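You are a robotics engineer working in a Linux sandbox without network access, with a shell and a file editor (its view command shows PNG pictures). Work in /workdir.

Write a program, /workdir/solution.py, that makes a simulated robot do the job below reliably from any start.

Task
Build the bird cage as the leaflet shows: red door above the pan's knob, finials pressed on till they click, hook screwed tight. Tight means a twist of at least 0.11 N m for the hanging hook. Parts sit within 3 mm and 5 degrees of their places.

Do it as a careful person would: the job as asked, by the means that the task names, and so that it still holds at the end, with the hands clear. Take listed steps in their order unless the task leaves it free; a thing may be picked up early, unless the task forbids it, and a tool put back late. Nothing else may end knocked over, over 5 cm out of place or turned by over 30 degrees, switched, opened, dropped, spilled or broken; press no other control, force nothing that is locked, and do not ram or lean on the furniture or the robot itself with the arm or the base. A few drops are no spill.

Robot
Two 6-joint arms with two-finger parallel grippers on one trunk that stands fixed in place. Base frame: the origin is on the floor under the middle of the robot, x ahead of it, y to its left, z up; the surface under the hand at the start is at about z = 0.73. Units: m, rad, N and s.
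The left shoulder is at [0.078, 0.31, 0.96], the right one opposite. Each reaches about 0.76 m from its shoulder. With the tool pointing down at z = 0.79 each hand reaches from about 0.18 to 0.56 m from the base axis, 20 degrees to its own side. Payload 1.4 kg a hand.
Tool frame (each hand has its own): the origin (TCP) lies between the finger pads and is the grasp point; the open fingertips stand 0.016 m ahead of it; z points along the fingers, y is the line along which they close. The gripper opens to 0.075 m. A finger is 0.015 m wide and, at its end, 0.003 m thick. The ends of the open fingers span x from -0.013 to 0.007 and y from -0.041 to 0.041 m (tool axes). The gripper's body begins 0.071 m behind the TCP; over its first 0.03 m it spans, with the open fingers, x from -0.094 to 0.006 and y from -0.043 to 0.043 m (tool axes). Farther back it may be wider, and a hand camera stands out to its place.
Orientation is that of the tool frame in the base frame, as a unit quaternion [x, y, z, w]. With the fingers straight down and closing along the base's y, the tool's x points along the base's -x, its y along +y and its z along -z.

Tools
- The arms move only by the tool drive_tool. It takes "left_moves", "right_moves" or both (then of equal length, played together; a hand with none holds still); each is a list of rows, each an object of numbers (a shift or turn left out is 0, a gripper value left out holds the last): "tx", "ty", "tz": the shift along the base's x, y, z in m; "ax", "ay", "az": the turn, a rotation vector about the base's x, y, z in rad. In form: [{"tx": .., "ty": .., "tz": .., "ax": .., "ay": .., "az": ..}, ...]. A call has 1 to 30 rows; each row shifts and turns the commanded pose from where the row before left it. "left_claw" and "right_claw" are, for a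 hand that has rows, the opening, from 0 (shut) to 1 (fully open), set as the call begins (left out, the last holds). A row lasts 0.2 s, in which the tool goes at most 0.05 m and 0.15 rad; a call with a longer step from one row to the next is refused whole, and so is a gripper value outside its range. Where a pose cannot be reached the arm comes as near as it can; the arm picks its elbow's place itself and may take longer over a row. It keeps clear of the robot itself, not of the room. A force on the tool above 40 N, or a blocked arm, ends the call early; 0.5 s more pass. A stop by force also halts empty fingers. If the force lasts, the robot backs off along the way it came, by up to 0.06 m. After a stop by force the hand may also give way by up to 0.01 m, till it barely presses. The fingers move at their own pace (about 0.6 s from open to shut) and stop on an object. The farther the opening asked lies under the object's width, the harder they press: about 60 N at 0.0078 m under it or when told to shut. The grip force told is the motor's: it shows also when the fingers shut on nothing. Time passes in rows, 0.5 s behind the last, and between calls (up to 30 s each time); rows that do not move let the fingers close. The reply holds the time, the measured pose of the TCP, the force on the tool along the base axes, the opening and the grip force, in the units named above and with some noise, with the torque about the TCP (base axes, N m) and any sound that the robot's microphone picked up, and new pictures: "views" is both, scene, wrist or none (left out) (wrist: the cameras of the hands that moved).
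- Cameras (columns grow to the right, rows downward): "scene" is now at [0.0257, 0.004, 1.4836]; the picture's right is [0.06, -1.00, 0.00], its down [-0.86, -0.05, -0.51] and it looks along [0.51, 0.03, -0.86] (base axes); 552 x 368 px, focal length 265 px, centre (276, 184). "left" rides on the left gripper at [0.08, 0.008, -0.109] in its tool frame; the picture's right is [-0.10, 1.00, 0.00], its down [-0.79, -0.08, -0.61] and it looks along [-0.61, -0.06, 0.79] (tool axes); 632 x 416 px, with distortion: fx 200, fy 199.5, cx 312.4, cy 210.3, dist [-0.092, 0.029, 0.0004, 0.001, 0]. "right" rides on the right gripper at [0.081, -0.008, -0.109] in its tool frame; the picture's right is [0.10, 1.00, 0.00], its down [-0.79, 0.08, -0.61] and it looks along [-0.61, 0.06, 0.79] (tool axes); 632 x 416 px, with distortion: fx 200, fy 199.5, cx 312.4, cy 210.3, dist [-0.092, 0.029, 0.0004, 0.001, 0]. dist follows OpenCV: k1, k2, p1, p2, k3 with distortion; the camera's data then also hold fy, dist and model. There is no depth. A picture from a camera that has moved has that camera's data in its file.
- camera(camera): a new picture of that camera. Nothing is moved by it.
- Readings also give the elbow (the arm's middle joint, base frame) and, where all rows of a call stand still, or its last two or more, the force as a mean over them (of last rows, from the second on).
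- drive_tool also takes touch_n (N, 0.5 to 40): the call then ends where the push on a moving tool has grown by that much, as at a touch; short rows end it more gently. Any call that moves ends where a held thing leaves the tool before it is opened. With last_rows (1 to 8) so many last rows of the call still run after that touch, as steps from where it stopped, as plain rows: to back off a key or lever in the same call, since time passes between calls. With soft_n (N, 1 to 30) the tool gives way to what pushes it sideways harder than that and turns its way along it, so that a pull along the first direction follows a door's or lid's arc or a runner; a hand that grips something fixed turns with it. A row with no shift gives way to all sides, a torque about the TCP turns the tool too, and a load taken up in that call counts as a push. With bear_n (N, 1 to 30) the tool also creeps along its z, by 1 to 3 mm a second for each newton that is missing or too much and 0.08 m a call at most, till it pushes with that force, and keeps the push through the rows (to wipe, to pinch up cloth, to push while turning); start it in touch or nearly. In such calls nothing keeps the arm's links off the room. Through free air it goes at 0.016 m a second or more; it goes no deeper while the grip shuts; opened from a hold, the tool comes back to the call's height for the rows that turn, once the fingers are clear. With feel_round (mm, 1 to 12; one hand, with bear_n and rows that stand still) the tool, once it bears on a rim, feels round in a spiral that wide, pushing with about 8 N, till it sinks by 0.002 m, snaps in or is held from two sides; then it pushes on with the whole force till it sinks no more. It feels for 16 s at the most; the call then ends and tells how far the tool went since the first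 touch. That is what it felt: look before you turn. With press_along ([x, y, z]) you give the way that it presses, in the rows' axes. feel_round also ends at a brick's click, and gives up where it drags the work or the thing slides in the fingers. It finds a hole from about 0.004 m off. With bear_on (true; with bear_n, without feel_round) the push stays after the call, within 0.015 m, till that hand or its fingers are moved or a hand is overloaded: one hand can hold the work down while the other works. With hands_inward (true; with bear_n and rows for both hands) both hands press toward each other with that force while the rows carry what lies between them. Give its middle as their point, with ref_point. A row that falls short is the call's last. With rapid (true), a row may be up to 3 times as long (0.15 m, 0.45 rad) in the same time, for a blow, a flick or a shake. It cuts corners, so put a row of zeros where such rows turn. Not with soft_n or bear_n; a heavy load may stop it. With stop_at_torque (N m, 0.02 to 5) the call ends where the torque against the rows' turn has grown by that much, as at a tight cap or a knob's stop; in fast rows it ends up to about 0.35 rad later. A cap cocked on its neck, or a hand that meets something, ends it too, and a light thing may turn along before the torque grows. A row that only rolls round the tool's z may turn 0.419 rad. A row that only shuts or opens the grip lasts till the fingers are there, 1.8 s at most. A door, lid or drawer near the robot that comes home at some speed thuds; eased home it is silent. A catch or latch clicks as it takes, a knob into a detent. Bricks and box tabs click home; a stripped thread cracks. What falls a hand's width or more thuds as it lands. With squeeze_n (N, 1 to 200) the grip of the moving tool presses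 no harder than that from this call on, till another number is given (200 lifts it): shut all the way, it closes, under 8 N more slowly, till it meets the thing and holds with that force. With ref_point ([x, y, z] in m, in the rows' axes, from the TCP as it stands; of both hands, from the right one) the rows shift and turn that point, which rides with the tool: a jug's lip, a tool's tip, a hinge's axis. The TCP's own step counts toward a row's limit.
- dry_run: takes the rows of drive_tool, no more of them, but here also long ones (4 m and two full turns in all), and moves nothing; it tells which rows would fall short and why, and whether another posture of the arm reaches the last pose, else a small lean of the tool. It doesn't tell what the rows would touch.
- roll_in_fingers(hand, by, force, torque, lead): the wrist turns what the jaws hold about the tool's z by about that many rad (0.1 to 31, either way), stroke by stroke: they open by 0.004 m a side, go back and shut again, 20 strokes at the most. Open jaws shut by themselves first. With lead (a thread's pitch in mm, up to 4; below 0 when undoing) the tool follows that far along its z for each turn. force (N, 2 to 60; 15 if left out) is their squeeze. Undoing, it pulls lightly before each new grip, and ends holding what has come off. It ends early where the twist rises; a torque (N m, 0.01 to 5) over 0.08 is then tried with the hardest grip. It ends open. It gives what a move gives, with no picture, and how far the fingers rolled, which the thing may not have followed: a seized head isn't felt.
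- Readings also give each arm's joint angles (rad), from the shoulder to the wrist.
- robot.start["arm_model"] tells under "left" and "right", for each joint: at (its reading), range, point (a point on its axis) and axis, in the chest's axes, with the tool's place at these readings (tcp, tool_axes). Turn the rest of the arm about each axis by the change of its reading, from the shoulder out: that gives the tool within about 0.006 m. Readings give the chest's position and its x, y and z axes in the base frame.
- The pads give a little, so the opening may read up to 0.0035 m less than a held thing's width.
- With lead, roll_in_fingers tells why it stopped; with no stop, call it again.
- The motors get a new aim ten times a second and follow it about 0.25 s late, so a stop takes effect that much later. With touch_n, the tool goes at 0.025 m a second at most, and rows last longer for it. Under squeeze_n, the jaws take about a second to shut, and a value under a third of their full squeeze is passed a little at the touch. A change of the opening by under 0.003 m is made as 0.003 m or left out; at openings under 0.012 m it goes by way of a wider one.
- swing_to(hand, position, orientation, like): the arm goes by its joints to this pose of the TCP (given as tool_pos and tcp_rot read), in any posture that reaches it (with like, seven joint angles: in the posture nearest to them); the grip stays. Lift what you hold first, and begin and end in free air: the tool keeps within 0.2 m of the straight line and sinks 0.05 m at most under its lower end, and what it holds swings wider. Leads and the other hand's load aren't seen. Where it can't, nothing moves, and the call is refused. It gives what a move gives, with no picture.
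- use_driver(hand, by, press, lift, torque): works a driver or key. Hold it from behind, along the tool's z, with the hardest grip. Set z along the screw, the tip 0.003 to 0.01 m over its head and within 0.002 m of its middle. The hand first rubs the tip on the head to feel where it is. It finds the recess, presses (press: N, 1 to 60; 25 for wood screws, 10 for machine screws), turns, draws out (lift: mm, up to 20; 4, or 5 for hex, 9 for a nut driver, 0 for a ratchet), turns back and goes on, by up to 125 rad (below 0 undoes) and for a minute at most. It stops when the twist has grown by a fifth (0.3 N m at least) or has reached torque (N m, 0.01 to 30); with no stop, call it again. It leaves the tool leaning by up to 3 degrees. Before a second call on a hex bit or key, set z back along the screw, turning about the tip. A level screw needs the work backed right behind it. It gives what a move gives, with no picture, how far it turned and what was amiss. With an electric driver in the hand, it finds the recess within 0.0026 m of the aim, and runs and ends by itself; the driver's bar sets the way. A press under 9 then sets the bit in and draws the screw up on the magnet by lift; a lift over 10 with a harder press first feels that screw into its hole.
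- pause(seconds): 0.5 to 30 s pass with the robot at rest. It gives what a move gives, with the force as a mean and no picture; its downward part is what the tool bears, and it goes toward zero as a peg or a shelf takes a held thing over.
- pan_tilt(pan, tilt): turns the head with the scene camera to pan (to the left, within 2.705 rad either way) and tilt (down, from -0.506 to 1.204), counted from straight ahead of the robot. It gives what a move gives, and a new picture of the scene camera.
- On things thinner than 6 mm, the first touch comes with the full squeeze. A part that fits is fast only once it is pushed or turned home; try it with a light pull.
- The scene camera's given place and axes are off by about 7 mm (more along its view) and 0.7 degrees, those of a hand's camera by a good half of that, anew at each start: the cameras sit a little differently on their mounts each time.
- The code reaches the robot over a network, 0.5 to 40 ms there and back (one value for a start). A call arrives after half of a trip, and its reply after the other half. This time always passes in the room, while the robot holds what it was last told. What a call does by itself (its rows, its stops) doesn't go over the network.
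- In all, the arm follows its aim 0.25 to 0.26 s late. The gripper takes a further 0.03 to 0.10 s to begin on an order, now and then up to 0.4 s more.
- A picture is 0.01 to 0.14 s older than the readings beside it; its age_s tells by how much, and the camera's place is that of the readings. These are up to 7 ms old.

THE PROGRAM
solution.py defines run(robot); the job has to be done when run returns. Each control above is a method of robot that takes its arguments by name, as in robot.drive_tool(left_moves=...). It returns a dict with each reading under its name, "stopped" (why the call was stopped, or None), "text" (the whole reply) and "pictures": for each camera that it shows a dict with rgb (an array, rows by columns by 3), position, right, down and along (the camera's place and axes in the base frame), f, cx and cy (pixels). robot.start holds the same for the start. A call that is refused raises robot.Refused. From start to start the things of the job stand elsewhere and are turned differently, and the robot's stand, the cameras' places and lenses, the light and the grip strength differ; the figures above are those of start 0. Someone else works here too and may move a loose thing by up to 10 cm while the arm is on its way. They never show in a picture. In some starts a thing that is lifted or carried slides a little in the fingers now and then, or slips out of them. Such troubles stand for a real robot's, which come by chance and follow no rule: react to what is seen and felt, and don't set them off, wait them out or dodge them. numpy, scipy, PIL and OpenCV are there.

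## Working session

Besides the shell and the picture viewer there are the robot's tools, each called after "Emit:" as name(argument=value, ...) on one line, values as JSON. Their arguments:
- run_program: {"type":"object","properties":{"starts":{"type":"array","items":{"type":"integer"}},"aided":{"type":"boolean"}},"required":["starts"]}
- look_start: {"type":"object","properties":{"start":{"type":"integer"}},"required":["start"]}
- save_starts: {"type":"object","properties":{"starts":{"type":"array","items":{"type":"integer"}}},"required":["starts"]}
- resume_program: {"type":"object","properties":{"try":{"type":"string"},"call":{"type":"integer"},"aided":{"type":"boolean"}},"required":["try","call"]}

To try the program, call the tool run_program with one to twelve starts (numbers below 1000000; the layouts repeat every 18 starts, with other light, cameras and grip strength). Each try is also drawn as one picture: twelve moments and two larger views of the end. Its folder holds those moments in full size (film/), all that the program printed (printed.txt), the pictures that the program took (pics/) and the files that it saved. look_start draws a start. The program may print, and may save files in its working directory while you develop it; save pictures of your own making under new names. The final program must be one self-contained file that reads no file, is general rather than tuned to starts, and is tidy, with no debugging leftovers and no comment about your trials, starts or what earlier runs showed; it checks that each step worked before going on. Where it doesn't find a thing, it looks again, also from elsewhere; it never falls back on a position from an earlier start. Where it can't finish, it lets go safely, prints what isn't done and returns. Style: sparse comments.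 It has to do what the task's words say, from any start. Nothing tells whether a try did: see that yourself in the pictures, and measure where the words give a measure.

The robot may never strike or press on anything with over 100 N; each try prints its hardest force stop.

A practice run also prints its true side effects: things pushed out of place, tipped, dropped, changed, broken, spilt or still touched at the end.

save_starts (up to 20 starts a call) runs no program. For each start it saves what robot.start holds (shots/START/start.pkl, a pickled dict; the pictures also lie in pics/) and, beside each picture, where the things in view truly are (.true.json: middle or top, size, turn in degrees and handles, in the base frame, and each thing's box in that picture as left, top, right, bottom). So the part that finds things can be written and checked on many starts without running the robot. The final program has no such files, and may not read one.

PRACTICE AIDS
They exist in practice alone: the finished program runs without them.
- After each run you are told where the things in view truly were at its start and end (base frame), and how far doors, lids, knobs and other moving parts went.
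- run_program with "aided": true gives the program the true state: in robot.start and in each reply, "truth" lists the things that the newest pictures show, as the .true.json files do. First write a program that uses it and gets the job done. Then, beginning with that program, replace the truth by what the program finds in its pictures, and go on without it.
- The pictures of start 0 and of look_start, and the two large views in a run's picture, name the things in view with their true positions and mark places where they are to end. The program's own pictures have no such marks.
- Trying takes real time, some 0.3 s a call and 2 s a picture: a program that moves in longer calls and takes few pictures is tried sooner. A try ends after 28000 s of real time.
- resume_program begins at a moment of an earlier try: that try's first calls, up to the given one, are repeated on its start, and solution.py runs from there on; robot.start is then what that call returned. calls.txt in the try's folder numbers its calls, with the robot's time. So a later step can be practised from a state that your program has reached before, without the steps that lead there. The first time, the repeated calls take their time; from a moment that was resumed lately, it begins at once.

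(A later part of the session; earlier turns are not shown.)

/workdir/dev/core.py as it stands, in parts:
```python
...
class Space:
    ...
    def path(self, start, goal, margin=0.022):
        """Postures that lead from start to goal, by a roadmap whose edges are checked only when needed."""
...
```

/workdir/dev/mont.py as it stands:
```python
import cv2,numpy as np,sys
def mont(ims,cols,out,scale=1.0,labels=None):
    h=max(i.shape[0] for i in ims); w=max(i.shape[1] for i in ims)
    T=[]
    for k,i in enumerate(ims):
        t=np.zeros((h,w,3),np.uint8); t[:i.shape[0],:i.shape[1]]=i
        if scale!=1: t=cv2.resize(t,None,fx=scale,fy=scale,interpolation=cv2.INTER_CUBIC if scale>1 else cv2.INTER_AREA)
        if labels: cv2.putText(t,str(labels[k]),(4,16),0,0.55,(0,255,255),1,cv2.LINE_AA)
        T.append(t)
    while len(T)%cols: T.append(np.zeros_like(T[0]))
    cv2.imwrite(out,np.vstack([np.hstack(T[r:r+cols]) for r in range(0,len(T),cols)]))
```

```bash
cd /workdir && cat src/b_parts.py src/c_view.py
```

```text
# ---------------------------------------------------------------- the kit (mm)

SIGNS = (-1, 1)
QUARTERS = np.array([(a, b, 0) for a in SIGNS for b in SIGNS])


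class Kind:
    """Shape of a part. Blocks (x0, x1, y0, y1, z0, z1, corner radius) stand in for it in clearance checks."""

    def __init__(self, name, solids, blocks, turns, plain=(), mass=0.03):
        self.name, self.turns, self.mass = name, turns, mass
        self.mesh = Mesh(solids, plain)
        blocks = np.array([tuple(b) + (0,) * (7 - len(b)) for b in blocks], float) * MM
        self.centres = (blocks[:, 0:6:2] + blocks[:, 1:6:2]) / 2
        self.halves = np.abs(blocks[:, 0:6:2] - blocks[:, 1:6:2]) / 2
        self.radii = blocks[:, 6]
        self.low, self.high = (self.centres - self.halves).min(0), (self.centres + self.halves).max(0)
        points = []
        for centre, half, radius in zip(self.centres, self.halves, self.radii):
            grid = np.stack(np.meshgrid(*(np.linspace(-h, h, 2 + int(h / 0.009)) for h in half)), -1).reshape(-1, 3)
            grid = grid[(np.abs(grid) > half - 1e-6).any(1)]
            if radius:
                grid[:, :2] = unit(grid[:, :2]) * np.minimum(np.linalg.norm(grid[:, :2], axis=1, keepdims=True), radius)
            points.append(centre + grid)
        self.points = np.concatenate(points)

    def distance(self, P):
        x, y, z = (np.abs(P[:, k] - self.centres[:, k, None]) - self.halves[:, k, None] for k in range(3))
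        r = self.radii[:, None]
        flat = np.sqrt(np.maximum(x + r, 0) ** 2 + np.maximum(y + r, 0) ** 2) - r
        return np.sqrt((np.maximum(flat, 0) ** 2 + np.maximum(z, 0) ** 2).min(0))

    def symmetries(self):
        return [pose(rz(a)) for a in np.arange(0, 360, 360 / (self.turns or 24))]


def boxes(blocks, stuff):
    return [solid for b in blocks for solid in box(*b, stuff)]


def drum(r, z0, z1, x=0):
    return x - r, x + r, -r, r, z0, z1, r


def make_base():
    floor, back, beam = (-103, 103, -83, 83, 0, 7.2), (-77, 77, 59, 83, 7.2, 45.8), (-77, 77, -83, -59, 27.2, 45.8)
    sides = [(s * 77, s * 103, -83, 83, 7.2, 45.8) for s in SIGNS]
    ledges = [(s * 71.4, s * 77, -59, 59, 28.8, 37) for s in SIGNS]
    walls = [(s * a, s * b, -83, 83, 7.2, 45.8) for s in SIGNS for a, b in ((77, 83.8), (96.2, 103))]
    walls += [(s * 83.8, s * 96.2, a, b, 7.2, 45.8) for s in SIGNS for a, b in ((-83, -76.2), (-63.8, 63.8), (76.2, 83))]
    return Kind('base', boxes([floor, back, beam] + walls + ledges, WOOD), [floor, back, beam] + sides + ledges, 1, mass=0.5)


def make_pan():
    board, knob = (-85, 85, -75.3, -70.8, 0.8, 19), (-10.2, 10.2, -93.5, -75.3, 3.8, 16.3)
    tray = loft([rect(-74, 74, -70.9, 69.2, 0), rect(-74, 74, -70.9, 69.2, 15.6),
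                 rect(-73, 73, -70.85, 68.2, 15.6), rect(-73, 73, -70.85, 68.2, 2.4)], STEEL)
    walls = [(s * 73, s * 74, -71, 69, 0, 15.6) for s in SIGNS] + [(-74, 74, 68, 69, 0, 15.6), (-74, 74, -71, 69, 0, 2.4)]
    return Kind('pan', tray + box(*board, WOOD) + box(*knob, BRASS), walls + [board, knob], 1, mass=0.15)


def make_grate():
    solids = boxes([(-67.3, 67.3, 13.1 * i - 1.8, 13.1 * i + 1.8, 0.5, 4.6) for i in range(-3, 4)], CANE)
    for s in SIGNS:
        solids += boxes([(s * 67.3, s * 76.2, -58.2, 58.2, 0, 5.5), (-67.3, 67.3, s * 50.5, s * 58.2, 0, 5.5)], CANE)
        solids += lathe([(20.7, 7), (20.7, 16), (16.8, 16), (16.8, 7)], WOOD, (40 * s, 0), closed=False)
    discs = [solid for s in SIGNS for solid in lathe([(20.5, 4.6), (20.5, 7)], CANE, (40 * s, 0))]
    return Kind('grate', solids, [(-76, 76, -58, 58, 0, 5.5)] + [drum(20.7, 5, 16, 40 * s) for s in SIGNS], 2, discs, 0.05)


def make_cup():
    profile = [(15.5, 0), (17.2, 20), (17.5, 24.3), (18, 30), (16.5, 30), (14, 2)]
    return Kind('cup', lathe(profile, [CHINA, BLUE, CHINA, CHINA, CHINA], n=24), [drum(18, 0, 30)], 0)


def make_post():
    solids = boxes([(-6, 6, -6, 6, 31.8, 171.3), (-5.9, 5.9, -5.9, 5.9, 0, 31.8)], WOOD)
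    solids += boxes([(a * 3.8, a * 10.7, b * 3.8, b * 10.7, 31.8, 171.3) for a in SIGNS for b in SIGNS], WOOD)
    solids += lathe([(3.9, 171.3), (3.9, 188.8), (2, 193)], CANE, n=14)
    return Kind('post', solids, [(-10.7, 10.7, -10.7, 10.7, 32, 171), (-6, 6, -6, 6, 0, 32), drum(4, 171, 193)], 4, mass=0.04)


def make_panel(name, half, bars, pitch, extra=(), blocks=(), turns=2):
    frame = [(s * (half - 9.9), s * half, -2.9, 2.9, 0, 139) for s in SIGNS]
    frame += [(9.9 - half, half - 9.9, -2.9, 2.9, a, b) for a, b in ((0, 14.3), (78.6, 86), (125.6, 139))]
    rods = [solid for i in range(bars) for solid in
            lathe([(1.6, 14.3), (1.6, 125.6)], CANE, ((i - (bars - 1) / 2) * pitch, 0), n=4)]
    return Kind(name, boxes(frame, CANE) + list(extra), [(-half, half, -2.9, 2.9, 0, 139)] + list(blocks), turns, rods, 0.04)


def make_short():
    cradles = [(x + a, x + b, 2.9, 14.7, z0, z1) for x in (-28, 28)
               for a, b, z0, z1 in ((-8.6, 8.6, 78.4, 86.4), (-8.6, -6, 86.4, 95.5), (6, 8.6, 86.4, 95.5))]
    return make_panel('short panel', 63.5, 8, 12, boxes(cradles, WOOD), cradles, 1)


def make_door():
    frame = [(s * 25, s * 30, -2.6, 2.6, 15, 72) for s in SIGNS] + [(-25, 25, -2.6, 2.6, a, a + 5) for a in (15, 67)]
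    return make_panel('door panel', 83.5, 11, 12.3, boxes(frame, RED))


def make_roof():
    solids = box(-103, 103, -83, 83, 0, 8.2, WOOD) + loft([rect(-72.3, 72.3, -60, 60, 8.2), rect(-10, 10, -8, 8, 32.5)], CANE)
    solids += lathe([(13.9, 30), (13.9, 46.8)], WOOD) + lathe([(2.4, 46.8), (2.4, 57.5)], BRASS, n=10)
    for x in (-90, 90):
        for y in (-70, 70):
            solids += lathe([(4.6, 8.2), (4.6, 8.3)], ANY, (x, y), n=12)
    steps = [(-x, x, -0.83 * x, 0.83 * x, 8, z) for x, z in ((62, 15), (45, 22), (28, 28))]
    return Kind('roof', solids, [(-103, 103, -83, 83, 0, 8.2), drum(13.9, 28, 46.8), drum(2.5, 47, 58)] + steps, 2, mass=0.2)


def make_hook():
    arc = [(13.8 * np.cos(a), 0, 42.1 + 13.8 * np.sin(a)) for a in np.radians(np.linspace(-50, 180, 9))]
    wire = [(0, 0, 19.6), (0, 0, 26.3)] + arc
    solids = placed(lathe([(12.7, 0), (12.7, 15), (3, 19.6)], BRASS, n=8), rz(22.5))
    solids += [solid for a, b in zip(wire, wire[1:]) for solid in rod(a, b, 2.1, BRASS)]
    return Kind('hook', solids, [drum(12, 0, 17), (-16, 16, -2, 2, 28, 58), drum(3, 17, 28)], 1)


def make_holder(name, blocks, turns=2):
    return Kind(name, boxes(blocks, SLATE), blocks, turns)


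BASE, PAN, GRATE, CUP, POST, ROOF, HOOK = (make() for make in (make_base, make_pan, make_grate, make_cup, make_post, make_roof, make_hook))
SHORT, DOOR, LONG = make_short(), make_door(), make_panel('plain panel', 83.5, 11, 12.3)
PERCH = Kind('perch', placed(lathe([(4.9, -86), (4.9, 86)], BEECH, n=16), ry(90)), [(-86, 86, -4.9, 4.9, -4.9, 4.9)], 2)
FINIAL = Kind('finial', lathe([(8.9, 0), (8.9, 13.2), (4.2, 16.7), (8.3, 20.5), (6.3, 25.6), (3.7, 28.1), (1, 30)], IVORY, n=16),
              [drum(8.9, 0, 30)], 0)
CAGE = make_holder('cage', [(-103, 103, -83, 83, 0, 207)])
BLOCK = make_holder('post block', [(-100.3, 100.3, -27, 27, 0, 37.4)])
STRIP = make_holder('strip', [(-110, 110, -24.8, 24.8, 0, 7)], 1)
REST = make_holder('perch rest', [(-59.4, 59.4, -32.2, 32.2, 0, 4.8)] + [
    (s * 54.8, s * 59.4, a, b, 4.8, 20.2) for s in SIGNS for a, b in ((-32.2, -25.5), (-14.5, 14.5), (25.5, 32.2))])
RACK = make_holder('rack', [(-85, 85, -100.4, 100.4, 0, 7.5)] + [
    (-85, 85, y + s * 3.9, y + s * 12.7, 7.5, 31) for y in 52.2 * np.arange(-1.5, 2) for s in SIGNS], 1)


def at(x, y, z, yaw=0):
    return pose(rz(yaw), np.multiply((x, y, z), MM))


def spread(x, y, z, roll, pitch, yaw):
    """Standard deviations given in mm and degrees."""
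    return np.r_[np.multiply((x, y, z), MM), np.radians((roll, pitch, yaw))]


# What stands in each holder, and how loosely
CONTENTS = {
    BLOCK: [(POST, at(x, 0, 5.8), spread(0.7, 0.7, 0.4, 0.7, 0.7, 5)) for x in (-78, -26, 26, 78)],
    RACK: [(kind, at(0, 52.2 * (i - 1.5), 7.7), spread(3, 0.6, 0.3, 1.5, 0.2, 0.4)) for i, kind in enumerate((SHORT, SHORT, LONG, DOOR))],
    REST: [(PERCH, at(0, y, 20.6), spread(3, 0.7, 0.5, 0.01, 0.3, 0.5)) for y in (-20, 20)],
    STRIP: [(FINIAL, at(x, 0, 7), spread(3, 3, 0.3, 0.3, 0.3, 0.01)) for x in (-88, -46, -4, 38)]
    + [(HOOK, at(86, 0, 7, -90), spread(3, 3, 0.3, 0.3, 0.3, 15))],
}


# ---------------------------------------------------------------- the hand (tool frame, mm)

# Sections of a finger: z, from x, to x, thickness, share of that thickness at the back
FINGER_SECTIONS = ((-51.3, -47.6, 7.1, 23.3, 0.3), (-11.7, -26.8, 6.8, 7.3, 0.4), (12, -9.2, 7.5, 2.4, 0.7), (15.9, -4, 6.2, 2.5, 0.7))
FINGER_RINGS = np.array([[(a, 0.6, z), (b, 0.6, z), (b, 0.6 + t, z), (a, 0.6 + k * t, z)] for z, a, b, t, k in FINGER_SECTIONS])
OPEN_WIDTH = 0.075


def make_finger(side):
    rings = FINGER_RINGS if side > 0 else FINGER_RINGS[:, ::-1] * (1, -1, 1)
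    triangles = [([q[0], q[i], q[i + 1], q[i + 1]], s) for q, s in loft(rings, BLACK)[0] for i in (1, 2)]
    return Mesh([triangles], box(-60, 13, 0, side * 25, -73, -49, BLACK))


FINGER_MESHES = [make_finger(s) for s in SIGNS]
PALM_MESH = Mesh([], boxes([(-94, 8, -46, 46, -84, -70), (-50, 12, -24, 24, -75, -57)], BLACK)
                 + lathe([(33, -200), (33, -80)], BLACK, (-44.5, 0), n=10))
LINK_MESH = Mesh([], lathe([(55, -40), (55, 290)], ANY, n=8))


def pad_points(width):
    """Points (m) close together on the inner faces of the fingers."""
    z, a, b = np.array(FINGER_SECTIONS)[:, :3].T
    spans = [(np.interp(h, z, a), np.interp(h, z, b), h) for h in np.arange(-51, 0, 7)]
    return np.array([(x, s * (width / MM / 2 + 0.6), h) for low, high, h in spans for x in np.linspace(low, high, 7) for s in SIGNS]) * MM


@cache
def hand_balls(width):
    """Centres and radii (m) of balls that cover the hand."""
    rings = [a + (b - a) * t for a, b, n in zip(FINGER_RINGS, FINGER_RINGS[1:], (3, 3, 1)) for t in np.arange(n) / n]
    rings += [FINGER_RINGS[-1], np.array([(-58, 0.6, -66), (13, 0.6, -66), (13, 24, -66), (-58, 18, -66)])]
    skin = [r[i] + (r[j] - r[i]) * t for r in rings for i, j in ((0, 1), (3, 2)) for t in np.linspace(0, 1, 2 + int((r[1, 0] - r[0, 0]) / 14))]
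    skin = np.c_[np.array(skin) + (0, width / MM / 2, 0), np.zeros(len(skin))]
    balls = [(x, y, -80, 10) for x in np.linspace(-85, 0, 5) for y in np.linspace(-36, 36, 5)]
    balls += [(x, y, -68, 10) for x in (-42, -20, 2) for y in (-14, 14)]
    balls += [(-44.5, 0, z, 36) for z in (-112, -140, -168)]
    balls += [(84, 0, -114, 22)] + [(x, 0, -132 + 0.2 * x, 12) for x in (0, 20, 40, 60)]
    return np.r_[skin, skin * (1, -1, 1, 1), balls] * MM


# ---------------------------------------------------------------- pictures

# log(R/G), log(G/B), log brightness against the table: means, then spreads
COLOURS = {
    WOOD: (0.62, 0.36, -0.35, 0.16, 0.16, 0.60),
    CANE: (0.12, 0.66, 0.30, 0.09, 0.20, 0.60),
    BRASS: (0.20, 1.15, 0.00, 0.12, 0.50, 0.60),
    IVORY: (0.01, 0.10, 0.55, 0.05, 0.08, 0.35),
    CHINA: (-0.01, -0.03, 0.35, 0.05, 0.08, 0.40),
    STEEL: (-0.07, -0.08, 0.15, 0.06, 0.08, 0.55),
    SLATE: (0.02, 0.02, -0.60, 0.07, 0.08, 0.50),
    BLACK: (-0.02, -0.05, -1.00, 0.08, 0.10, 0.45),
    RED: (1.30, 0.05, -0.45, 0.40, 0.25, 0.50),
    BLUE: (-0.15, -0.45, -0.40, 0.15, 0.25, 0.45),
    BEECH: (0.14, 0.28, 0.00, 0.06, 0.08, 0.55),
}
COLOUR_TABLE = np.array([(0, 0, 0, 9, 9, 9)] + [COLOURS[s] for s in sorted(COLOURS)], np.float32)


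class Picture:
    def __init__(self, camera, data):
        self.camera = camera
        self.f = np.array([data['f'], data.get('fy', data['f'])], float)
        self.c = np.array([data['cx'], data['cy']]) - 0.5
        self.dist = np.asarray(data.get('dist', np.zeros(5)), float)
        axes = np.c_[data['right'], data['down'], data['along']]
        self.read = pose(Rotation.from_matrix(axes).as_matrix(), data['position'])
        rgb = data['rgb'].astype(np.float32)
        self.size = np.array(rgb.shape[1::-1])
        self.rgb = rgb / self.table_grey(rgb)

    @staticmethod
    def table_grey(rgb):
        px = cv2.blur(rgb, (5, 5))[::4, ::4].reshape(-1, 3) + 1
        tone = np.log(px[:, :2] / px[:, 1:])
        lit = (px.mean(1) > 60) & (px.max(1) < 235)
        centre = np.zeros(2)
        for reach in (0.25, 0.12, 0.08):
            grey = lit & (np.abs(tone - centre).max(1) < reach)
            if grey.sum() < 50:
                return np.full(3, 110, np.float32)
            centre = np.median(tone[grey], 0)
        return (np.exp([centre[0], 0, -centre[1]]) * np.median(px[grey, 1])).astype(np.float32)

    def bend(self, xy):
        k1, k2, p1, p2, k3 = self.dist
        x, y = xy[..., 0], xy[..., 1]
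        r2 = x * x + y * y
        g = 1 + r2 * (k1 + r2 * (k2 + r2 * k3))
        return np.stack([x * g + 2 * p1 * x * y + p2 * (r2 + 2 * x * x),
                         y * g + p1 * (r2 + 2 * y * y) + 2 * p2 * x * y], -1) * self.f + self.c

    def project(self, P):
        return self.bend(np.clip(P[..., :2] / np.maximum(P[..., 2:], 1e-4), -3, 3))

    def inside(self, uv, margin=2):
        return ((uv >= margin) & (uv <= self.size - 1 - margin)).all(-1)

    def sample(self, uv, image=None):
        image = self.rgb if image is None else image
        flat = uv.reshape(-1, 2).astype(np.float32)
        n = len(flat)
        grid = np.zeros((n // 1024 + 1, 1024, 2), np.float32)
        grid.reshape(-1, 2)[:n] = flat
        out = cv2.remap(image, grid, None, cv2.INTER_LINEAR, borderMode=cv2.BORDER_REPLICATE)
        return out.reshape((-1,) + image.shape[2:])[:n].reshape(uv.shape[:-1] + image.shape[2:])


def tones(rgb):
    c = np.log(np.maximum(rgb, 0) + 0.04)
    return np.stack([c[..., 0] - c[..., 1], c[..., 1] - c[..., 2], np.log(np.maximum(rgb.mean(-1), 0) + 0.04)], -1)


def likeness(tone, stuff):
    """0 to 1: how well a colour suits a material."""
    t = COLOUR_TABLE[stuff]
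    d2 = (((tone - t[..., :3]) / t[..., 3:]) ** 2).sum(-1)
    return 1 / (1 + (d2 / 7) ** 2)


def cast(xy, bodies):
    """First hit of each ray (x, y, 1) on bodies [(mesh, pose in the camera)]: depth, body, material, normal."""
    n = len(xy)
    depth, body, stuff, normal = np.full(n, 9.0), np.full(n, -1), np.zeros(n, int), np.zeros((n, 3))
    rays = np.c_[xy, np.ones(n)]
    for k, (mesh, M) in enumerate(bodies):
        c = apply(M, mesh.corners)
        if c[:, 2].max() < 0.005:
            continue
        near = np.arange(n)
        if c[:, 2].min() > 0.005:
            c = c[:, :2] / c[:, 2:]
            near = np.flatnonzero(((xy >= c.min(0)) & (xy <= c.max(0))).all(1))
        if not len(near):
            continue
        N = mesh.normals @ M[:3, :3].T
        Q = apply(M, mesh.quads)
        d = (N * Q[:, 0]).sum(1)
        front = np.flatnonzero(d < 0)
        if not len(front):
            continue
        walls = np.cross(np.roll(Q[front], -1, 1), Q[front]).transpose(1, 2, 0).astype(np.float32)
        for part in np.array_split(near, len(near) * len(front) // 400000 + 1):
            r = rays[part].astype(np.float32)
            hit = r @ walls[0] >= 0
            for w in walls[1:]:
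                hit &= r @ w >= 0
            i, f = np.nonzero(hit)
            i, f = part[i], front[f]
            t = d[f] / np.minimum((rays[i] * N[f]).sum(1), -1e-9)
            order = np.argsort(-t)
            order = order[t[order] < depth[i[order]]]
            i, f = i[order], f[order]
            depth[i], body[i], stuff[i], normal[i] = t[order], k, mesh.stuff[f], N[f]
    return depth, body, stuff, normal


class Outline:
    """Points along the visible edges of some bodies, and what the picture shows across each."""

    def __init__(self, pic, bodies, wanted, spacing=3.0):
        found = [self.sample_edges(pic, k, *bodies[k], spacing) for k in wanted]
        body, edge, along, P, D = (np.concatenate(a) for a in zip(*found))
        xy = P[:, :2] / P[:, 2:]
        tangent = unit(D[:, :2] - xy * D[:, 2:])
        across = tangent[:, ::-1] * (1, -1) / pic.f[0]
        n = len(P)
        steps = (-0.15, 0.15, -1.8, 1.8)
        depth, owner, stuff, normal = (a.reshape((4, n) + a.shape[1:]) for a in
                                       cast(np.concatenate([xy + s * across for s in steps]), bodies))
        slack = 0.0004 + 0.008 * P[:, 2]
        own = (np.abs(depth[:2] - P[:, 2]) < slack) & (owner[:2] == body)
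        shown = own.any(0) & (depth[:2].min(0) > P[:, 2] - slack)
        crease = (normal[0] * normal[1]).sum(1) < 0.8
        self.step = (stuff[0] != stuff[1])
        real = self.step | crease | (np.abs(depth[0] - depth[1]) > 0.004)
        alone = (stuff[0] == stuff[2]) & (stuff[1] == stuff[3])
        for a, b in ((0, 2), (1, 3)):
            alone &= self.step | ((normal[a] * normal[b]).sum(1) > 0.8)
        keep = shown & real & alone
        self.pic, self.step, self.usable = pic, self.step[keep], keep[keep]
        self.body, self.edge, self.along, self.P = body[keep], edge[keep], along[keep], P[keep]
        self.stuff = stuff[:2, keep]
        xy, tangent = xy[keep], tangent[keep]
        self.uv = pic.bend(xy)
        self.tangent = unit(pic.bend(xy + 1e-4 * tangent) - self.uv)
        self.normal = self.tangent[:, ::-1] * (1, -1)
        # pixels across the edge per metre that the point moves in the camera's frame
        g = np.stack([((pic.project(self.P + 1e-5 * e) - self.uv) * self.normal).sum(1) for e in np.eye(3)], 1) / 1e-5
        self.gain = np.c_[g, np.cross(self.P, g)]

    @staticmethod
    def sample_edges(pic, k, mesh, M, spacing):
        eye = inv(M)[:3, 3]
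        facing = ((eye - mesh.edges[:, :1]) * mesh.normals[mesh.sides]).sum(2) > 0
        index = np.flatnonzero(np.where(mesh.sharp, facing.any(1), facing[:, 0] != facing[:, 1]))
        E = apply(M, mesh.edges[index])
        far = np.linalg.norm(E, axis=2)
        angle = np.linalg.norm(E[:, 0] / far[:, :1] - E[:, 1] / far[:, 1:], axis=1)
        count = np.floor(angle * pic.f[0] / spacing + (index * 0.618) % 1).astype(int)
        row = np.repeat(np.arange(len(index)), count)
        s = (np.arange(len(row)) - np.repeat(np.cumsum(count) - count, count) + 0.5) / count[row]
        t = s * far[row, 0] / (s * far[row, 0] + (1 - s) * far[row, 1])
        D = E[row, 1] - E[row, 0]
        P = E[row, 0] + t[:, None] * D
        ok = (P[:, 2] > 0.015) & pic.inside(pic.project(P), 4)
        return np.full(ok.sum(), k), index[row][ok], t[ok], P[ok], D[ok]

    def scan(self, reach, keep=5):
        """Colour steps within reach pixels of each point: their offsets and how well they suit the model."""
        s = np.arange(-2 * int(reach + 4), 2 * int(reach + 4) + 1) / 2
        line = self.uv[:, None] + s[:, None] * self.normal[:, None]
        colour = sum(self.pic.sample(line + t * self.tangent[:, None]) for t in (-1.2, 0, 1.2)) / 3
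        slope = gaussian_filter1d(colour, 1.5, axis=1, order=1) * 2
        grey = slope.mean(2)
        power = np.sqrt(grey ** 2 + 4 * ((slope - grey[..., None]) ** 2).mean(2))
        mid, left, right = power[:, 5:-5], power[:, 4:-6], power[:, 6:-4]
        tone = tones(gaussian_filter1d(colour, 1.0, axis=1))
        before, after = tone[:, 1:-9], tone[:, 9:-1]
        a, b = self.stuff[0][:, None], self.stuff[1][:, None]
        fit = likeness(before, a) * likeness(after, b)
        for side, other, stuff, beyond in ((before, after, a, b), (after, before, b, a)):
            fit *= np.where(beyond == ANY, 1 - 0.8 * np.minimum(likeness(other, stuff) / likeness(side, stuff), 1), 1)
        contrast = mid / (colour[:, 5:-5].mean(2) + 0.25)
        score = fit * contrast ** 2 / (contrast ** 2 + 0.035 ** 2) * ((mid > left) & (mid >= right))
        score *= self.pic.inside(line[:, 5:-5]) & self.usable[:, None]
        offset = s[5:-5] + 0.25 * (right - left) / np.maximum(2 * mid - left - right, 1e-6)
        best = np.argsort(-score, 1)[:, :keep]
        self.score = np.take_along_axis(score, best, 1)
        self.offset = np.where(self.score > 0, np.take_along_axis(offset, best, 1), 99)

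    def pull(self, moved, sigma):
        """Soft matches for points that have moved by so many pixels: target offsets and weights."""
        sigma = np.broadcast_to(sigma, moved.shape)[:, None]
        w = self.score * np.exp(-0.5 * ((self.offset - moved[:, None]) / sigma) ** 2)
        total = w.sum(1)
        return (w * self.offset).sum(1) / np.maximum(total, 1e-9), total / (total + 0.15)

    def merit(self, moved, sigma):
        w = self.score * np.exp(-0.5 * ((self.offset - moved[..., None]) / sigma) ** 2)
        return np.log1p(w.max(-1) / 0.15)

    def agree(self, moved):
        w = self.score * np.exp(-0.5 * ((self.offset - moved[:, None]) / 1.0) ** 2)
        return np.minimum(w.max(1) / 0.4, 1)

    def settle(self, A, z, sigmas, noise=2.0):
        """Robust fit of whitened unknowns z, which move the points by A z pixels."""
        for sigma in sigmas:
            target, w = self.pull(A @ z, sigma)
            w = w / (noise * max(sigma, 1)) ** 2
            z = np.linalg.solve((A.T * w) @ A + np.eye(len(z)), (A.T * w) @ target)
        return z

    def search(self, A, tries=4000):
        """Like settle, but from the best of many guesses drawn from the prior."""
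        pick = np.random.default_rng(0).permutation(len(A))[:400]
        _, size, modes = np.linalg.svd(A[pick], full_matrices=False)
        spread = size / np.sqrt(len(pick))
        modes = modes[:max(1, min(8, (spread > 0.7).sum()))]
        sigma = float(np.clip(spread[0] / 5, 1.2, 3.5))
        grid = np.arange(-70, 71, dtype=float)
        table = self.merit(grid[:, None] + np.zeros(len(A)), sigma).T[pick].astype(np.float32)
        rng, B = np.random.default_rng(1), A[pick] @ modes.T
        Z = rng.normal(size=(tries, len(modes))) * 1.2
        Z[0] = 0
        for jitter in (0.35, 0.15, 0):
            cell = np.clip(np.rint(Z @ B.T).astype(int) + 70, 0, 140)
            value = table[np.arange(len(pick)), cell].sum(1) * 0.15 - 0.5 * (Z ** 2).sum(1)
            Z = Z[np.argsort(-value)[:60]]
            if jitter:
                Z = np.r_[Z, np.repeat(Z, 25, 0) + rng.normal(size=(25 * len(Z), len(modes))) * jitter]
        starts = [np.zeros(A.shape[1])] + [z @ modes for z in Z[:1]] + [z @ modes for z in Z[5::12]]
        ends = [self.settle(A, z, (sigma, sigma, 2, 1.5, 1.2)) for z in starts]
        weight = 0.15 * len(pick) / len(A)
        return max(ends, key=lambda z: self.merit(A @ z, 1.2).sum() * weight - 0.5 * z @ z)
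```

```bash
cd /workdir && cat src/g_plan.py; cat dev/harness.py; cat solution.py; cat dev/build.py
```

```text
# ---------------------------------------------------------------- keeping clear

FAR = 0.04
NO_POINTS = np.zeros((0, 3))
JOINT_SPAN = np.array([0.5, 0.45, 0.4, 0.25, 0.2, 0.12])
TRUNK = Kind('trunk', box(0, 1, 0, 1, 0, 1, ANY), [(-300, 172, -450, 450, 0, 930), (-100, 80, -60, 60, 900, 1600)], 1)


def link_balls(points):
    """Balls along the upper arm, forearm and wrist; points as Chain.frames gives them."""
    S, E, P, W = (points[..., k, :] for k in (1, 2, 3, 4))
    centres = [S + t * (E - S) for t in (0.1, 0.4, 0.7, 1)] + [E + t * (P - E) for t in (0.25, 0.5, 0.75, 1)] + [W]
    return np.stack(centres, -2), np.array([0.06, 0.06, 0.06, 0.06, 0.055, 0.05, 0.05, 0.05, 0.047])


def load_points(world, arm):
    """Points on whatever a hand carries, in the tool frame."""
    loads = [apply(inv(arm.pose) @ t.pose, t.kind.points) for t in world.things if t.rides_on(arm)]
    return np.concatenate(loads + [NO_POINTS])


def room_for(P, things, itself):
    """Least distance of some points from all things but one."""
    gap = FAR
    for other in things:
        if other is not itself:
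            local = apply(inv(other.pose), P)
            local = local[np.maximum(other.kind.low - local, local - other.kind.high).max(1) < gap]
            gap = min(gap, other.kind.distance(local).min(initial=FAR))
    return gap


class Space:
    """Clearance of one arm from the things, the fences around them, the trunk and the other arm."""

    def __init__(self, world, arm, width, skip=(), load=None, alone=False):
        self.arm, self.floor, self.berth = arm, world.table.pose[2, 3], world.berth
        obstacles = [(t.kind, t.pose) for t in world.things if t not in skip and not t.rides_on(arm)]
        obstacles += [(kind, EYE) for kind in world.fences] + [(TRUNK, shift(world.berth, 0, world.berth))]
        self.obstacles = [(kind, inv(M), bounds(apply(M, list(product(*zip(kind.low, kind.high)))))) for kind, M in obstacles]
        load = load_points(world, arm) if load is None else load
        self.balls = np.r_[hand_balls(width), np.c_[load, np.zeros(len(load))]]
        self.other = None
        if not alone:
            other = next(a for a in world.arms.values() if a is not arm)
            self.avoid(other, other.q, other.width)

    def avoid(self, other, q, width):
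        T, points, _ = other.chain.frames(other.true_joints(q))
        hand, (links, radii) = hand_balls(width), link_balls(points)
        radii = np.r_[hand[:, 3], radii]
        self.other = np.r_[apply(T, hand[:, :3]), links], radii + (0.02 + self.berth) * (radii > 0)

    def clearance(self, Q):
        Q = np.atleast_2d(Q)
        T, points, _ = self.arm.chain.frames(Q + self.arm.bias(Q))
        links, link_radii = link_balls(points)
        P = np.concatenate([self.balls[:, :3] @ T[:, :3, :3].transpose(0, 2, 1) + T[:, None, :3, 3], links[:, 3:]], 1)
        radius = np.tile(np.r_[self.balls[:, 3], link_radii[3:]], len(Q))
        P = P.reshape(-1, 3)
        gap = np.minimum(P[:, 2] - radius - self.floor, FAR)
        columns = P.T.copy()

        def close_to(low, high):
            return np.flatnonzero(np.maximum(low[:, None] - columns, columns - high[:, None]).max(0) < gap + radius)

        for kind, M, limits in self.obstacles:
            if len(near := close_to(*limits)):
                gap[near] = np.minimum(gap[near], kind.distance(apply(M, P[near])) - radius[near])
        if self.other is not None:
            centres, radii = self.other
            near = close_to(*bounds(np.r_[centres - radii[:, None], centres + radii[:, None]]))
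            for part in np.array_split(near, len(near) // 4000 + 1):
                gap[part] = np.minimum(gap[part], (cdist(P[part], centres) - radii).min(1) - radius[part])
        return gap.reshape(len(Q), -1).min(1)

    def path(self, start, goal, margin=0.022):
        """Postures that lead from start to goal, by a roadmap whose edges are checked only when needed."""
        ends = np.array([start, goal])
        tight, widening = self.clearance(ends) - 0.002, 0.15

        def free(Q):
            away = np.linalg.norm((Q[:, None] - ends) * JOINT_SPAN, axis=2)
            return self.clearance(Q) >= np.minimum((tight + widening * away).min(1), margin)

        def edge_free(a, b):
            Q = np.linspace(a, b, 3 + int(np.linalg.norm((b - a) * JOINT_SPAN) / 0.012))
            return free(Q[2::4] if len(Q) > 8 else Q[1:2]).all() and free(Q).all()

        def shortened(Q):
            k = next(k for k in range(len(Q) - 1, 0, -1) if k == 1 or edge_free(Q[0], Q[k]))
            return [Q[k]] + (shortened(Q[k:]) if k < len(Q) - 1 else [])

        if edge_free(start, goal):
            return [goal]
        rng = np.random.default_rng(0)
        exits = [self.arm.reach(moved(T, d * unit(up * UP - back * T[:3, 2] * (1, 1, flat))))
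                 for T in (self.arm.chain.tool(self.arm.true_joints(q)) for q in ends)
                 for d in (0.03, 0.06, 0.1) for up, back, flat in ((1, 0, 1), (1, 1, 1), (0, 1, 1), (0.01, 1, 0))]
        for count, size, widening, power in ((150, 0.6, 0.15, 1), (200, 0.6, 0.03, 2), (500, 1.0, 0.03, 3), (1200, 1.6, 0.015, 3)):
            mix = np.clip(rng.uniform(-0.5, 1.5, (count, 1)), 0, 1)
            T = self.arm.chain.tool(start + mix * (goal - start))
            T[:, :3, 3] += size * rng.normal((-0.03, 0, 0.13), (0.07, 0.07, 0.1), (count, 3))
            T[:, :3, :3] = Rotation.from_rotvec(size * rng.normal(0, 0.3, (count, 3))).as_matrix() @ T[:, :3, :3]
            Q = np.r_[exits, np.clip(self.arm.chain.solve(T), JOINT_LOW + 0.1, JOINT_HIGH - 0.1)]
            Q = Q[joint_room(Q) > 0]
            Q = np.r_[ends, Q[free(Q)]]
            cost, checked = cdist(Q * JOINT_SPAN, Q * JOINT_SPAN) ** power + 0.05 ** power, set()
            for _ in range(count // 3):
                total, before = dijkstra(cost, indices=0, return_predecessors=True)
                if not np.isfinite(total[1]):
                    break
                route = [1]
                while route[0]:
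                    route.insert(0, before[route[0]])
                for a, b in zip(route, route[1:]):
                    if (a, b) not in checked and not edge_free(Q[a], Q[b]):
                        cost[a, b] = cost[b, a] = np.inf
                        break
                    checked.add((a, b))
                else:
                    return shortened(Q[route])
        return None


class Floor:
    """Where the base can be slid to between the other things, on a grid of places and turns."""

    CELL = 0.002

    def __init__(self, world, base, front, ignored=()):
        free = np.ones((500, 500), np.uint8)
        obstacles = [(t.kind, t.pose) for t in world.things if not (t.rides_on(base) or t in ignored or t.in_hand)]
        for kind, M in obstacles + [(kind, EYE) for kind in world.fences]:
            for centre, half in zip(kind.centres, kind.halves):
                cv2.fillConvexPoly(free, cv2.convexHull(self.cells(apply(M, centre + half * list(product(SIGNS, repeat=3))))), 0)
        self.field = cv2.distanceTransform(free, cv2.DIST_L2, 5) * self.CELL
        points = np.concatenate([apply(inv(base.pose) @ t.pose, t.kind.points) for t in world.things if t.rides_on(base)])
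        hull = cv2.convexHull(points[:, :2].astype(np.float32))[:, 0]
        rim = [np.linspace(a, b, 2 + int(np.linalg.norm(b - a) / 0.012)) for a, b in zip(hull, np.roll(hull, 1, 0))]
        self.rim, self.front, self.here = np.pad(np.concatenate(rim), ((0, 0), (0, 1))), front, base.pose

    def cells(self, P):
        return np.clip(np.rint((P[..., :2] + (0, 0.5)) / self.CELL), 0, 499).astype(np.int32)

    def room(self, P):
        """Least distance of some points from the other things."""
        column, line = np.moveaxis(self.cells(P), -1, 0)
        return self.field[line, column].min(-1)

    def gap(self, B):
        overhang = self.front - 0.015 - apply(B, QUARTERS * BASE.high)[:, 0].min()
        return min(self.room(apply(B, self.rim)), -overhang)

    def explore(self):
        """Poses that the base can reach with some room around it, as (effort, node), the easiest first."""
        x, y, z = self.here[:3, 3]
        xs, ys = np.arange(37, 70) / 100, np.arange(-20, 26) / 100
        places = np.stack(np.meshgrid(xs, ys, [z], indexing='ij'), -1).reshape(-1, 1, 3)
        turns, gaps = np.arange(0, 360, 7.5), []
        for yaw in turns:
            nearest = places[:, 0, 0] + (QUARTERS * BASE.high @ rz(yaw).T)[:, 0].min()
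            gaps.append(np.minimum(self.room(places + self.rim @ rz(yaw).T), nearest + 0.015 - self.front))
        self.nodes = np.array([(*place[0], yaw) for yaw in turns for place in places])
        self.gaps = np.concatenate(gaps)
        index = np.arange(len(self.nodes)).reshape(len(turns), len(xs), len(ys))
        start = index[round(yaw_of(self.here) / 7.5) % len(turns), np.abs(xs - x).argmin(), np.abs(ys - y).argmin()]
        pairs = [(index, np.roll(index, 1, 0)), (index[:, 1:], index[:, :-1]), (index[..., 1:], index[..., :-1])]
        a, b = np.concatenate([np.reshape(pair, (2, -1)) for pair in pairs], 1)
        gap = np.minimum(self.gaps[a], self.gaps[b])
        keep = gap >= min(0.002, self.gaps[start])
        graph = coo_matrix((1 + (0.012 / np.maximum(gap[keep], 0.001)) ** 2, (a[keep], b[keep])), (index.size,) * 2)
        effort, self.before = dijkstra(graph, False, start, return_predecessors=True)
        return [(effort[k], k) for k in np.argsort(effort) if effort[k] < 3000 and self.gaps[k] > 0.012]

    def pose(self, node):
        return pose(rz(self.nodes[node, 3]), self.nodes[node, :3])

    def route(self, node):
        """Poses at short intervals along a straightened way to a node."""
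        path = [node]
        while self.before[path[0]] >= 0:
            path.insert(0, self.before[path[0]])
        route = [self.here]
        while len(path) > 1 or len(route) == 1:
            for k in range(len(path) - 1, -1, -1):
                way = [between(route[-1], self.pose(path[k]), t) for t in np.linspace(0, 1, k + 3)[1:]]
                if k <= 1 or min(map(self.gap, way)) >= min(self.gaps[path[:k + 1]].min(), 0.014) - 0.002:
                    break
            count = steps_between(route[-1], way[-1], 0.04, 0.27)
            route, path = route + [between(route[-1], way[-1], (i + 1) / count) for i in range(count)], path[k:]
        return route[1:]
"""Development wrapper: tracing, overlays, checkpoints."""
import sys,pickle,time,os,traceback,re
sys.path.insert(0,'/workdir/dev')
import core
from core import *
np.set_printoptions(suppress=True,linewidth=200,precision=1)
S=dict(n=0,pic=0,t0=time.time(),job=None,time=0)
def log(*a):
    with open('trace.txt','a') as f: print(f"[{S['n']}]",*a,file=f)
core.log=log
def mmdeg(v): return np.r_[v[:3]*1000,np.degrees(v[3:])]
core.mmdeg=mmdeg
def overlay(w,pic):
    raw=pic.raw; im=cv2.resize(raw[:,:,::-1],None,fx=2,fy=2,interpolation=cv2.INTER_CUBIC)
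    im=(255*(im/255.)**0.8).astype(np.uint8); o=w.outline(pic,4)
    if len(o.uv):
        o.scan(4); a=o.agree(np.zeros(len(o.uv)))
        for uv,g in zip(o.uv,a): cv2.circle(im,tuple(np.round(((uv+.5)*2-.5)*8).astype(int)),5,(0,255,0) if g>.5 else (255,0,255),-1,cv2.LINE_AA,3)
    return im if pic.camera=='scene' else im[::-1,::-1]
_pi=Picture.__init__
def pi(self,camera,data): _pi(self,camera,data); self.raw=data['rgb']; self.data={k:v for k,v in data.items()}
Picture.__init__=pi
_see=World.see
def see(self,pic,watch=()):
    before={t:t.local for t in self.things}; cam=self.camera_pose(pic)
    os.makedirs('ov',exist_ok=True)
    if S.get('keep'): pickle.dump((Dump.dumps((self,pic.camera,pic.data,watch))),open(f"ov/{S['n']}.pkl",'wb'))
    r=_see(self,pic,watch)
    e=mmdeg(untwist(inv(cam)@self.camera_pose(pic)))
    log('see',pic.camera,'inn %.1f %.2f'%(np.linalg.norm(e[:3]),np.linalg.norm(e[3:])),*[f"{t.kind.name}:{t.fit:.2f}/{t.points} {mmdeg(untwist(inv(before[t])@t.local))}" for t in watch])
    cv2.imwrite(f"ov/{S['n']}.jpg",overlay(self,pic),[1,88]); return r
World.see=see
_call=Rig.call
def call(self,name,**k):
    S['n']+=1; r=_call(self,name,**k); S['time']=r.get('time_s',S['time'])
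    if 'truth' in r: S['truth']=r['truth']
    if name!='camera':
        h='left' if 'left_moves' in k or k.get('hand')=='left' else 'right'
        extra=[l for l in r['text'].split('\n') if not re.match(r'(time_s|left_|right_|chest|head pan|(left|right) joints allow)',l)]
        log(name,h[0],len(k.get(h+'_moves',())),{a:(round(b,2) if isinstance(b,float) else b) for a,b in k.items() if 'moves' not in a and a!='views'} or '','t',S['time'],'F',r.get(h+'_force'),'w %.1f'%(1000*r.get(h+'_gripper_width',0)),*extra)
    return r
Rig.call=call
KINDS={k:v for k,v in vars(core).items() if isinstance(v,Kind)}
class Dump(pickle.Pickler):
    def persistent_id(self,o):
        if isinstance(o,Kind):
            for k,v in KINDS.items():
                if v is o: return k
        if isinstance(o,(Picture,)) or (S['job'] is not None and o is S['job'].rig.robot): return 'none'
    @staticmethod
    def dumps(o):
        import io; f=io.BytesIO(); Dump(f).dump(o); return f.getvalue()
class Load(pickle.Unpickler):
    def persistent_load(self,p): return KINDS.get(p)
    @staticmethod
    def loads(b):
        import io; return Load(io.BytesIO(b)).load()
def checkpoint(job,tag):
    os.makedirs('ck',exist_ok=True); rep=job.rig.reply; job.rig.reply=None; pat=job.patterns; job.patterns={}
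    open(f"ck/{S['n']}.pkl",'wb').write(Dump.dumps((job,S['n'],tag))); job.rig.reply=rep; job.patterns=pat
    log('== checkpoint',tag,'real %.0f'%(time.time()-S['t0']))
core.checkpoint=checkpoint
def truth_of(job):
    out=[]
    for t in (S.get('truth') or {}).get('things',[]) if isinstance(S.get('truth'),dict) else (S.get('truth') or []):
        out.append('%s %s %s'%(t['name'],np.round(np.array(t['centre'])*1000).astype(int).tolist(),t.get('size')))
    return out
_fa=Worker.find_again
def fa(self,thing,pic):
    r=_fa(self,thing,pic)
    if pic.camera=='scene': log('truth',[l for l in truth_of(self) if thing.kind.name.split()[-1] in l])
    return r
Worker.find_again=fa
def fixup(job):
    job.world.berth=0
    for h in job.hands.values():
        if not hasattr(h,'goal'): h.goal,h.lead=h.arm.q.copy(),h.command-h.arm.q
        if not hasattr(h,'strain'): h.strain=np.zeros(6)
        if not hasattr(h,'held'): h.held=h.choice=None; h.grip_width=0
    for t in job.world.things:
        if not hasattr(t,'sought'): t.sought=False
        if not hasattr(t,'home'): t.home=None; t.astray=False
        if not getattr(t,'votes',None):
            t.votes,t.turned={},0
            if t.kind in (BASE,SHORT,LONG,DOOR): t.votes={f:10.*(f==(t.kind,0)) for f in ([(BASE, 0), (BASE, 180)] if t.kind is BASE else [(SHORT, 0), (SHORT, 180), (LONG, 0), (DOOR, 0)])}
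    if os.path.exists('/workdir/dev/fix.py'): exec(open('/workdir/dev/fix.py').read())
def begin(robot,resume=None):
    S['keep']=True
    if resume and robot.start.get('time_s',1)>0:
        job,S['n'],tag=Load.loads(open('/workdir/runs/%s/ck/%d.pkl'%resume,'rb').read()); job.rig.robot=robot; job.grips=make_grips(); fixup(job)
    else: job=Job(robot)
    S['job']=job; return job
import sys
sys.path.insert(0,'/workdir/dev')
from harness import *
CFG=eval(open('/workdir/dev/cfg.txt').read())
def run(robot):
    job=begin(robot,CFG.get('resume'))
    try:
        if CFG.get('exp'):
            exec(open('/workdir/dev/exp.py').read(),globals()); return experiment(job)
        for k,(name,step) in enumerate(job.steps()):
            if k<getattr(job,'k',0): continue
            if k>=CFG.get('stop',99): break
            job.k=k; job.attempt(step); job.k=k+1; checkpoint(job,f'step {k} done')
    except Exception:
        log(traceback.format_exc()); print(traceback.format_exc()[-400:])
import glob
def source(): return ''.join(open(f).read() for f in sorted(glob.glob('/workdir/src/*.py')))
if __name__=='__main__': open('/workdir/dev/core.py','w').write(source())
```

```bash
cd /workdir && cat dev/slides.py | head -30; python3 dev/slides.py "023" 9; python3 dev/slides.py "024" 9; for r in runs/02[34]_*; do grep -H "slipped out" $r/trace.txt | cut -c6-100; done; grep -n "JOINT_LOW\|JOINT_HIGH" src/d_arm.py | head
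```

```text
import re,glob,sys,numpy as np
for f in sorted(glob.glob(f'/workdir/runs/{sys.argv[1]}*/trace.txt')):
    L=open(f).read().split('\n'); held=False; out=[]; w0=None
    for l in L:
        m=re.search(r' t ([\d.]+) .* w ([\d.]+)',l)
        if "_claw': 0.0" in l and 'squeeze' in l: held=True; t0=float(m[1]); w0=float(m[2]); side=l.split()[2]
        elif '_claw' in l or 'TROUBLE' in l: held=False
        if m: t=float(m[1])
        if m and held and l.split()[2]==side and abs(float(m[2])-w0)>0.35: out.append(f"{l.split()[0]} +{t-t0:.1f}s width {w0}->{m[2]}"); w0=float(m[2])
        if ' see ' in l:
            for m in re.finditer(r'([a-z][a-z ]+):(\d\.\d\d)/(\d+) \[([^\]]*)\]',l):
                v=np.array(m[4].split(),float); name=m[1].strip()
                if held and name not in('base',) and (np.abs(v[:3]).max()>3 or np.abs(v[3:5]).max()>3): out.append(f"{l.split()[0]} +{t-t0:.1f}s {name}:{m[2]}/{m[3]} {np.round(v).astype(int).tolist()}")
    print(f.split('/')[-2],len(out),*out[:int(sys.argv[2])],sep=' | ')
023_start36 | 4 | [286] +1.9s width 5.0->4.6 | [287] +1.9s short panel:0.60/83 [-11, -4, -4, -1, 4, -2] | [288] +9.5s width 4.6->0.0 | [347] +1.9s short panel:0.35/110 [4, 4, -1, 1, -1, 0]
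023_start37 | 1 | [78] +1.7s width 32.4->25.6
023_start38 | 1 | [22] +1.5s width 32.3->25.3
023_start39 | 0
023_start40 | 0
023_start41 | 3 | [245] +2.0s width 5.3->4.9 | [394] +2.0s width 5.3->4.9 | [496] +1.7s width 16.4->16.8
023_start42 | 4 | [61] +6.4s width 32.4->32.8 | [430] +11.1s door panel:0.76/135 [-6, 0, -3, 0, 2, 0] | [433] +13.4s door panel:0.72/148 [-5, 1, -2, 0, 2, 0] | [439] +20.3s door panel:0.80/203 [-21, 1, -4, 0, 9, 0]
023_start43 | 0
023_start44 | 1 | [82] +1.6s width 38.6->0.0
023_start45 | 0
023_start46 | 1 | [143] +6.5s width 35.2->34.6
023_start47 | 0
024_start48 | 0
024_start49 | 0
024_start50 | 3 | [154] +17.9s width 35.0->34.6 | [664] +6.3s width 25.5->25.1 | [714] +8.3s width 24.7->24.3
024_start51 | 2 | [106] +3.7s width 40.0->0.0 | [142] +5.5s width 35.4->0.0
024_start52 | 2 | [323] +7.7s short panel:0.80/146 [7, 0, -2, 0, -4, 0] | [461] +3.9s width 27.0->0.0
024_start53 | 0
024_start54 | 1 | [170] +22.4s cup:0.62/70 [0, -2, -3, 8, 0, 0]
024_start55 | 2 | [347] +16.0s width 21.5->21.1 | [351] +19.9s post:0.69/101 [2, 0, -29, 0, -1, 0]
024_start56 | 4 | [28] +1.3s width 32.4->25.6 | [195] +15.3s cup:0.83/57 [0, 0, -3, 6, 6, 0] | [262] +9.1s post:0.78/168 [4, 0, -18, 0, -2, 0] | [620] +5.6s width 24.7->0.0
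024_start57 | 1 | [251] +18.9s width 21.5->21.1
024_start58 | 1 | [645] +18.8s width 24.6->25.1
024_start59 | 7 | [151] +1.9s cup:0.76/71 [1, -4, -4, 7, 2, 0] | [155] +7.9s cup:0.69/64 [-1, 2, -2, -4, -1, 0] | [164] +24.4s cup:0.59/57 [1, -8, 11, -6, -1, 0] | [167] +27.8s cup:0.55/60 [1, 3, -1, 6, 1, 1] | [172] +34.9s cup:0.57/59 [0, -3, 1, -4, -1, 0] | [191] +58.4s cup:0.53/56 [0, 1, -13, 14, 4, 0] | [643] +4.3s width 24.9->0.0
023_start36/trace.txt:[288] TROUBLE the short panel slipped out
023_start37/trace.txt:[81] TROUBLE the base slipped out
023_start38/trace.txt:[25] TROUBLE the base slipped out
023_start44/trace.txt:[82] TROUBLE the grate slipped out
024_start51/trace.txt:[106] TROUBLE the grate slipped out
024_start51/trace.txt:[142] TROUBLE the cup slipped out
024_start52/trace.txt:[461] TROUBLE the roof slipped out
024_start56/trace.txt:[620] TROUBLE the hook slipped out
024_start59/trace.txt:[643] TROUBLE the hook slipped out
7:JOINT_LOW = np.array([-1.7, -1.5, 0.37, -1.536, -1.4, -2.059])
8:JOINT_HIGH = np.array([1.7, 2.0, 2.85, 1.536, 1.4, 2.059])
88:    return np.nan_to_num(np.minimum(np.minimum(q - JOINT_LOW, JOINT_HIGH - q).min(-1), stretch), nan=-1.0)
```

```bash
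cd /workdir && cat dev/ov.py; ls runs/024_start56 runs/024_start56/film; grep -n "TROUBLE\|find again\|guess\|truth" runs/024_start56/trace.txt | tail -22 | cut -c1-200; grep -n "TROUBLE\|find again\|guess\|truth" runs/024_start59/trace.txt | tail -12| cut -c1-200
```

```text
import sys,glob,cv2; sys.path.insert(0,'/workdir/dev')
from mont import mont
d=sorted(glob.glob(f'/workdir/runs/{sys.argv[1]}*'))[0]; idx=eval(sys.argv[2]); cols=int(sys.argv[3]); sc=float(sys.argv[4]); c=eval(sys.argv[5]) if len(sys.argv)>5 else (0,900,0,1300)
idx=[i for i in idx if glob.glob(f'{d}/ov/{i}.jpg')]
mont([cv2.imread(f'{d}/ov/{i}.jpg')[c[0]:c[1],c[2]:c[3]] for i in idx],cols,'/workdir/v/a.png',sc,idx)
runs/024_start56:
calls.txt
ck
film
film.png
ov
pics
printed.txt
solution.py
trace.txt

runs/024_start56/film:
00_0s.png
01_46s.png
02_104s.png
03_166s.png
04_248s.png
05_355s.png
06_529s.png
07_630s.png
08_718s.png
09_824s.png
10_947s.png
11_1004s.png
924:[630] truth []
927:[632] guess hook right 0.0 [0. 0. 0. 0. 0. 0.]
928:[632] find again hook right 0.57 (array([ 409.3, -174.6,  728.8]), np.float64(-85.96996991139785))
932:[635] guess hook right 0.15 [ 0.1 -0.   0.  -0.  -0.1  0.2]
933:[635] find again hook right 0.56 (array([ 414.7, -171.1,  728.9]), np.float64(33.91417305661574))
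935:[636] TROUBLE the hook is nowhere to be seen
939:[637] guess hook scene 0.0 [0. 0. 0. 0. 0. 0.]
940:[637] find again hook scene 0.58 (array([ 407.2, -173.4,  728.9]), np.float64(-42.35042666694413))
941:[637] truth []
944:[639] guess hook right 0.0 [0. 0. 0. 0. 0. 0.]
945:[639] find again hook right 0.58 (array([ 414. , -171.4,  728.8]), np.float64(28.271217180790863))
949:[642] guess hook right 0.13 [-0.2  0.1  0.  -0.  -0.1  0.2]
950:[642] find again hook right 0.56 (array([ 414.6, -170.2,  728.9]), np.float64(34.18364056137297))
952:[643] TROUBLE the hook is nowhere to be seen
956:[644] guess hook scene 0.0 [0. 0. 0. 0. 0. 0.]
957:[644] find again hook scene 0.61 (array([ 407.1, -173.2,  728.9]), np.float64(-38.96424620440406))
958:[644] truth []
961:[646] guess hook right 0.0 [0. 0. 0. 0. 0. 0.]
962:[646] find again hook right 0.57 (array([ 409.2, -174.4,  728.8]), np.float64(-81.65651933151071))
966:[649] guess hook right 0.15 [-0.4  0.2  0.  -0.  -0.   0.2]
967:[649] find again hook right 0.55 (array([ 414.8, -172.7,  728.8]), np.float64(27.053572327552484))
969:[650] TROUBLE the hook is nowhere to be seen
66:[45] find again rack scene 0.0 None
75:[51] TROUBLE the pan is not home
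90:[60] find again rack scene 0.0 None
315:[205] TROUBLE the cup does not go in
935:[643] TROUBLE the hook slipped out
940:[645] guess hook scene 0.0 [0. 0. 0. 0. 0. 0.]
941:[645] find again hook scene 0.77 (array([ 402. , -268.4,  727.8]), np.float64(-36.54909813501182))
943:[645] truth []
945:[646] TROUBLE no grip takes the hook to its place
948:[647] TROUBLE no grip takes the hook to its place
951:[648] TROUBLE no grip takes the hook to its place
954:[649] TROUBLE no grip takes the hook to its place
```

```bash
cd /workdir && ls runs/024_start56/pics | tail -30 | head -12; ls runs/024_start59/pics | tail -12; python3 - <<'E'
import sys; sys.path.insert(0,'dev')
import cv2, numpy as np
from mont import mont
a=[cv2.imread(f'runs/024_start56/ov/{n}.jpg') for n in (619,632,635)]
b=[cv2.imread(f'runs/024_start59/ov/{n}.jpg') for n in (645,)]
ims=[cv2.resize(x,(1264,832)) for x in a+b if x is not None]
mont(ims,2,'v/a.png',0.65,[619,632,635,645][:len(ims)])
E
```

```text
654_right.json
654_right.png
658_right.json
658_right.png
661_scene.json
661_scene.png
663_right.json
663_right.png
665_scene.json
665_scene.png
667_right.json
667_right.png
682_right.json
682_right.png
685_scene.json
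685_scene.png
686_scene.json
686_scene.png
687_scene.json
687_scene.png
688_scene.json
688_scene.png
689_scene.json
689_scene.png
```

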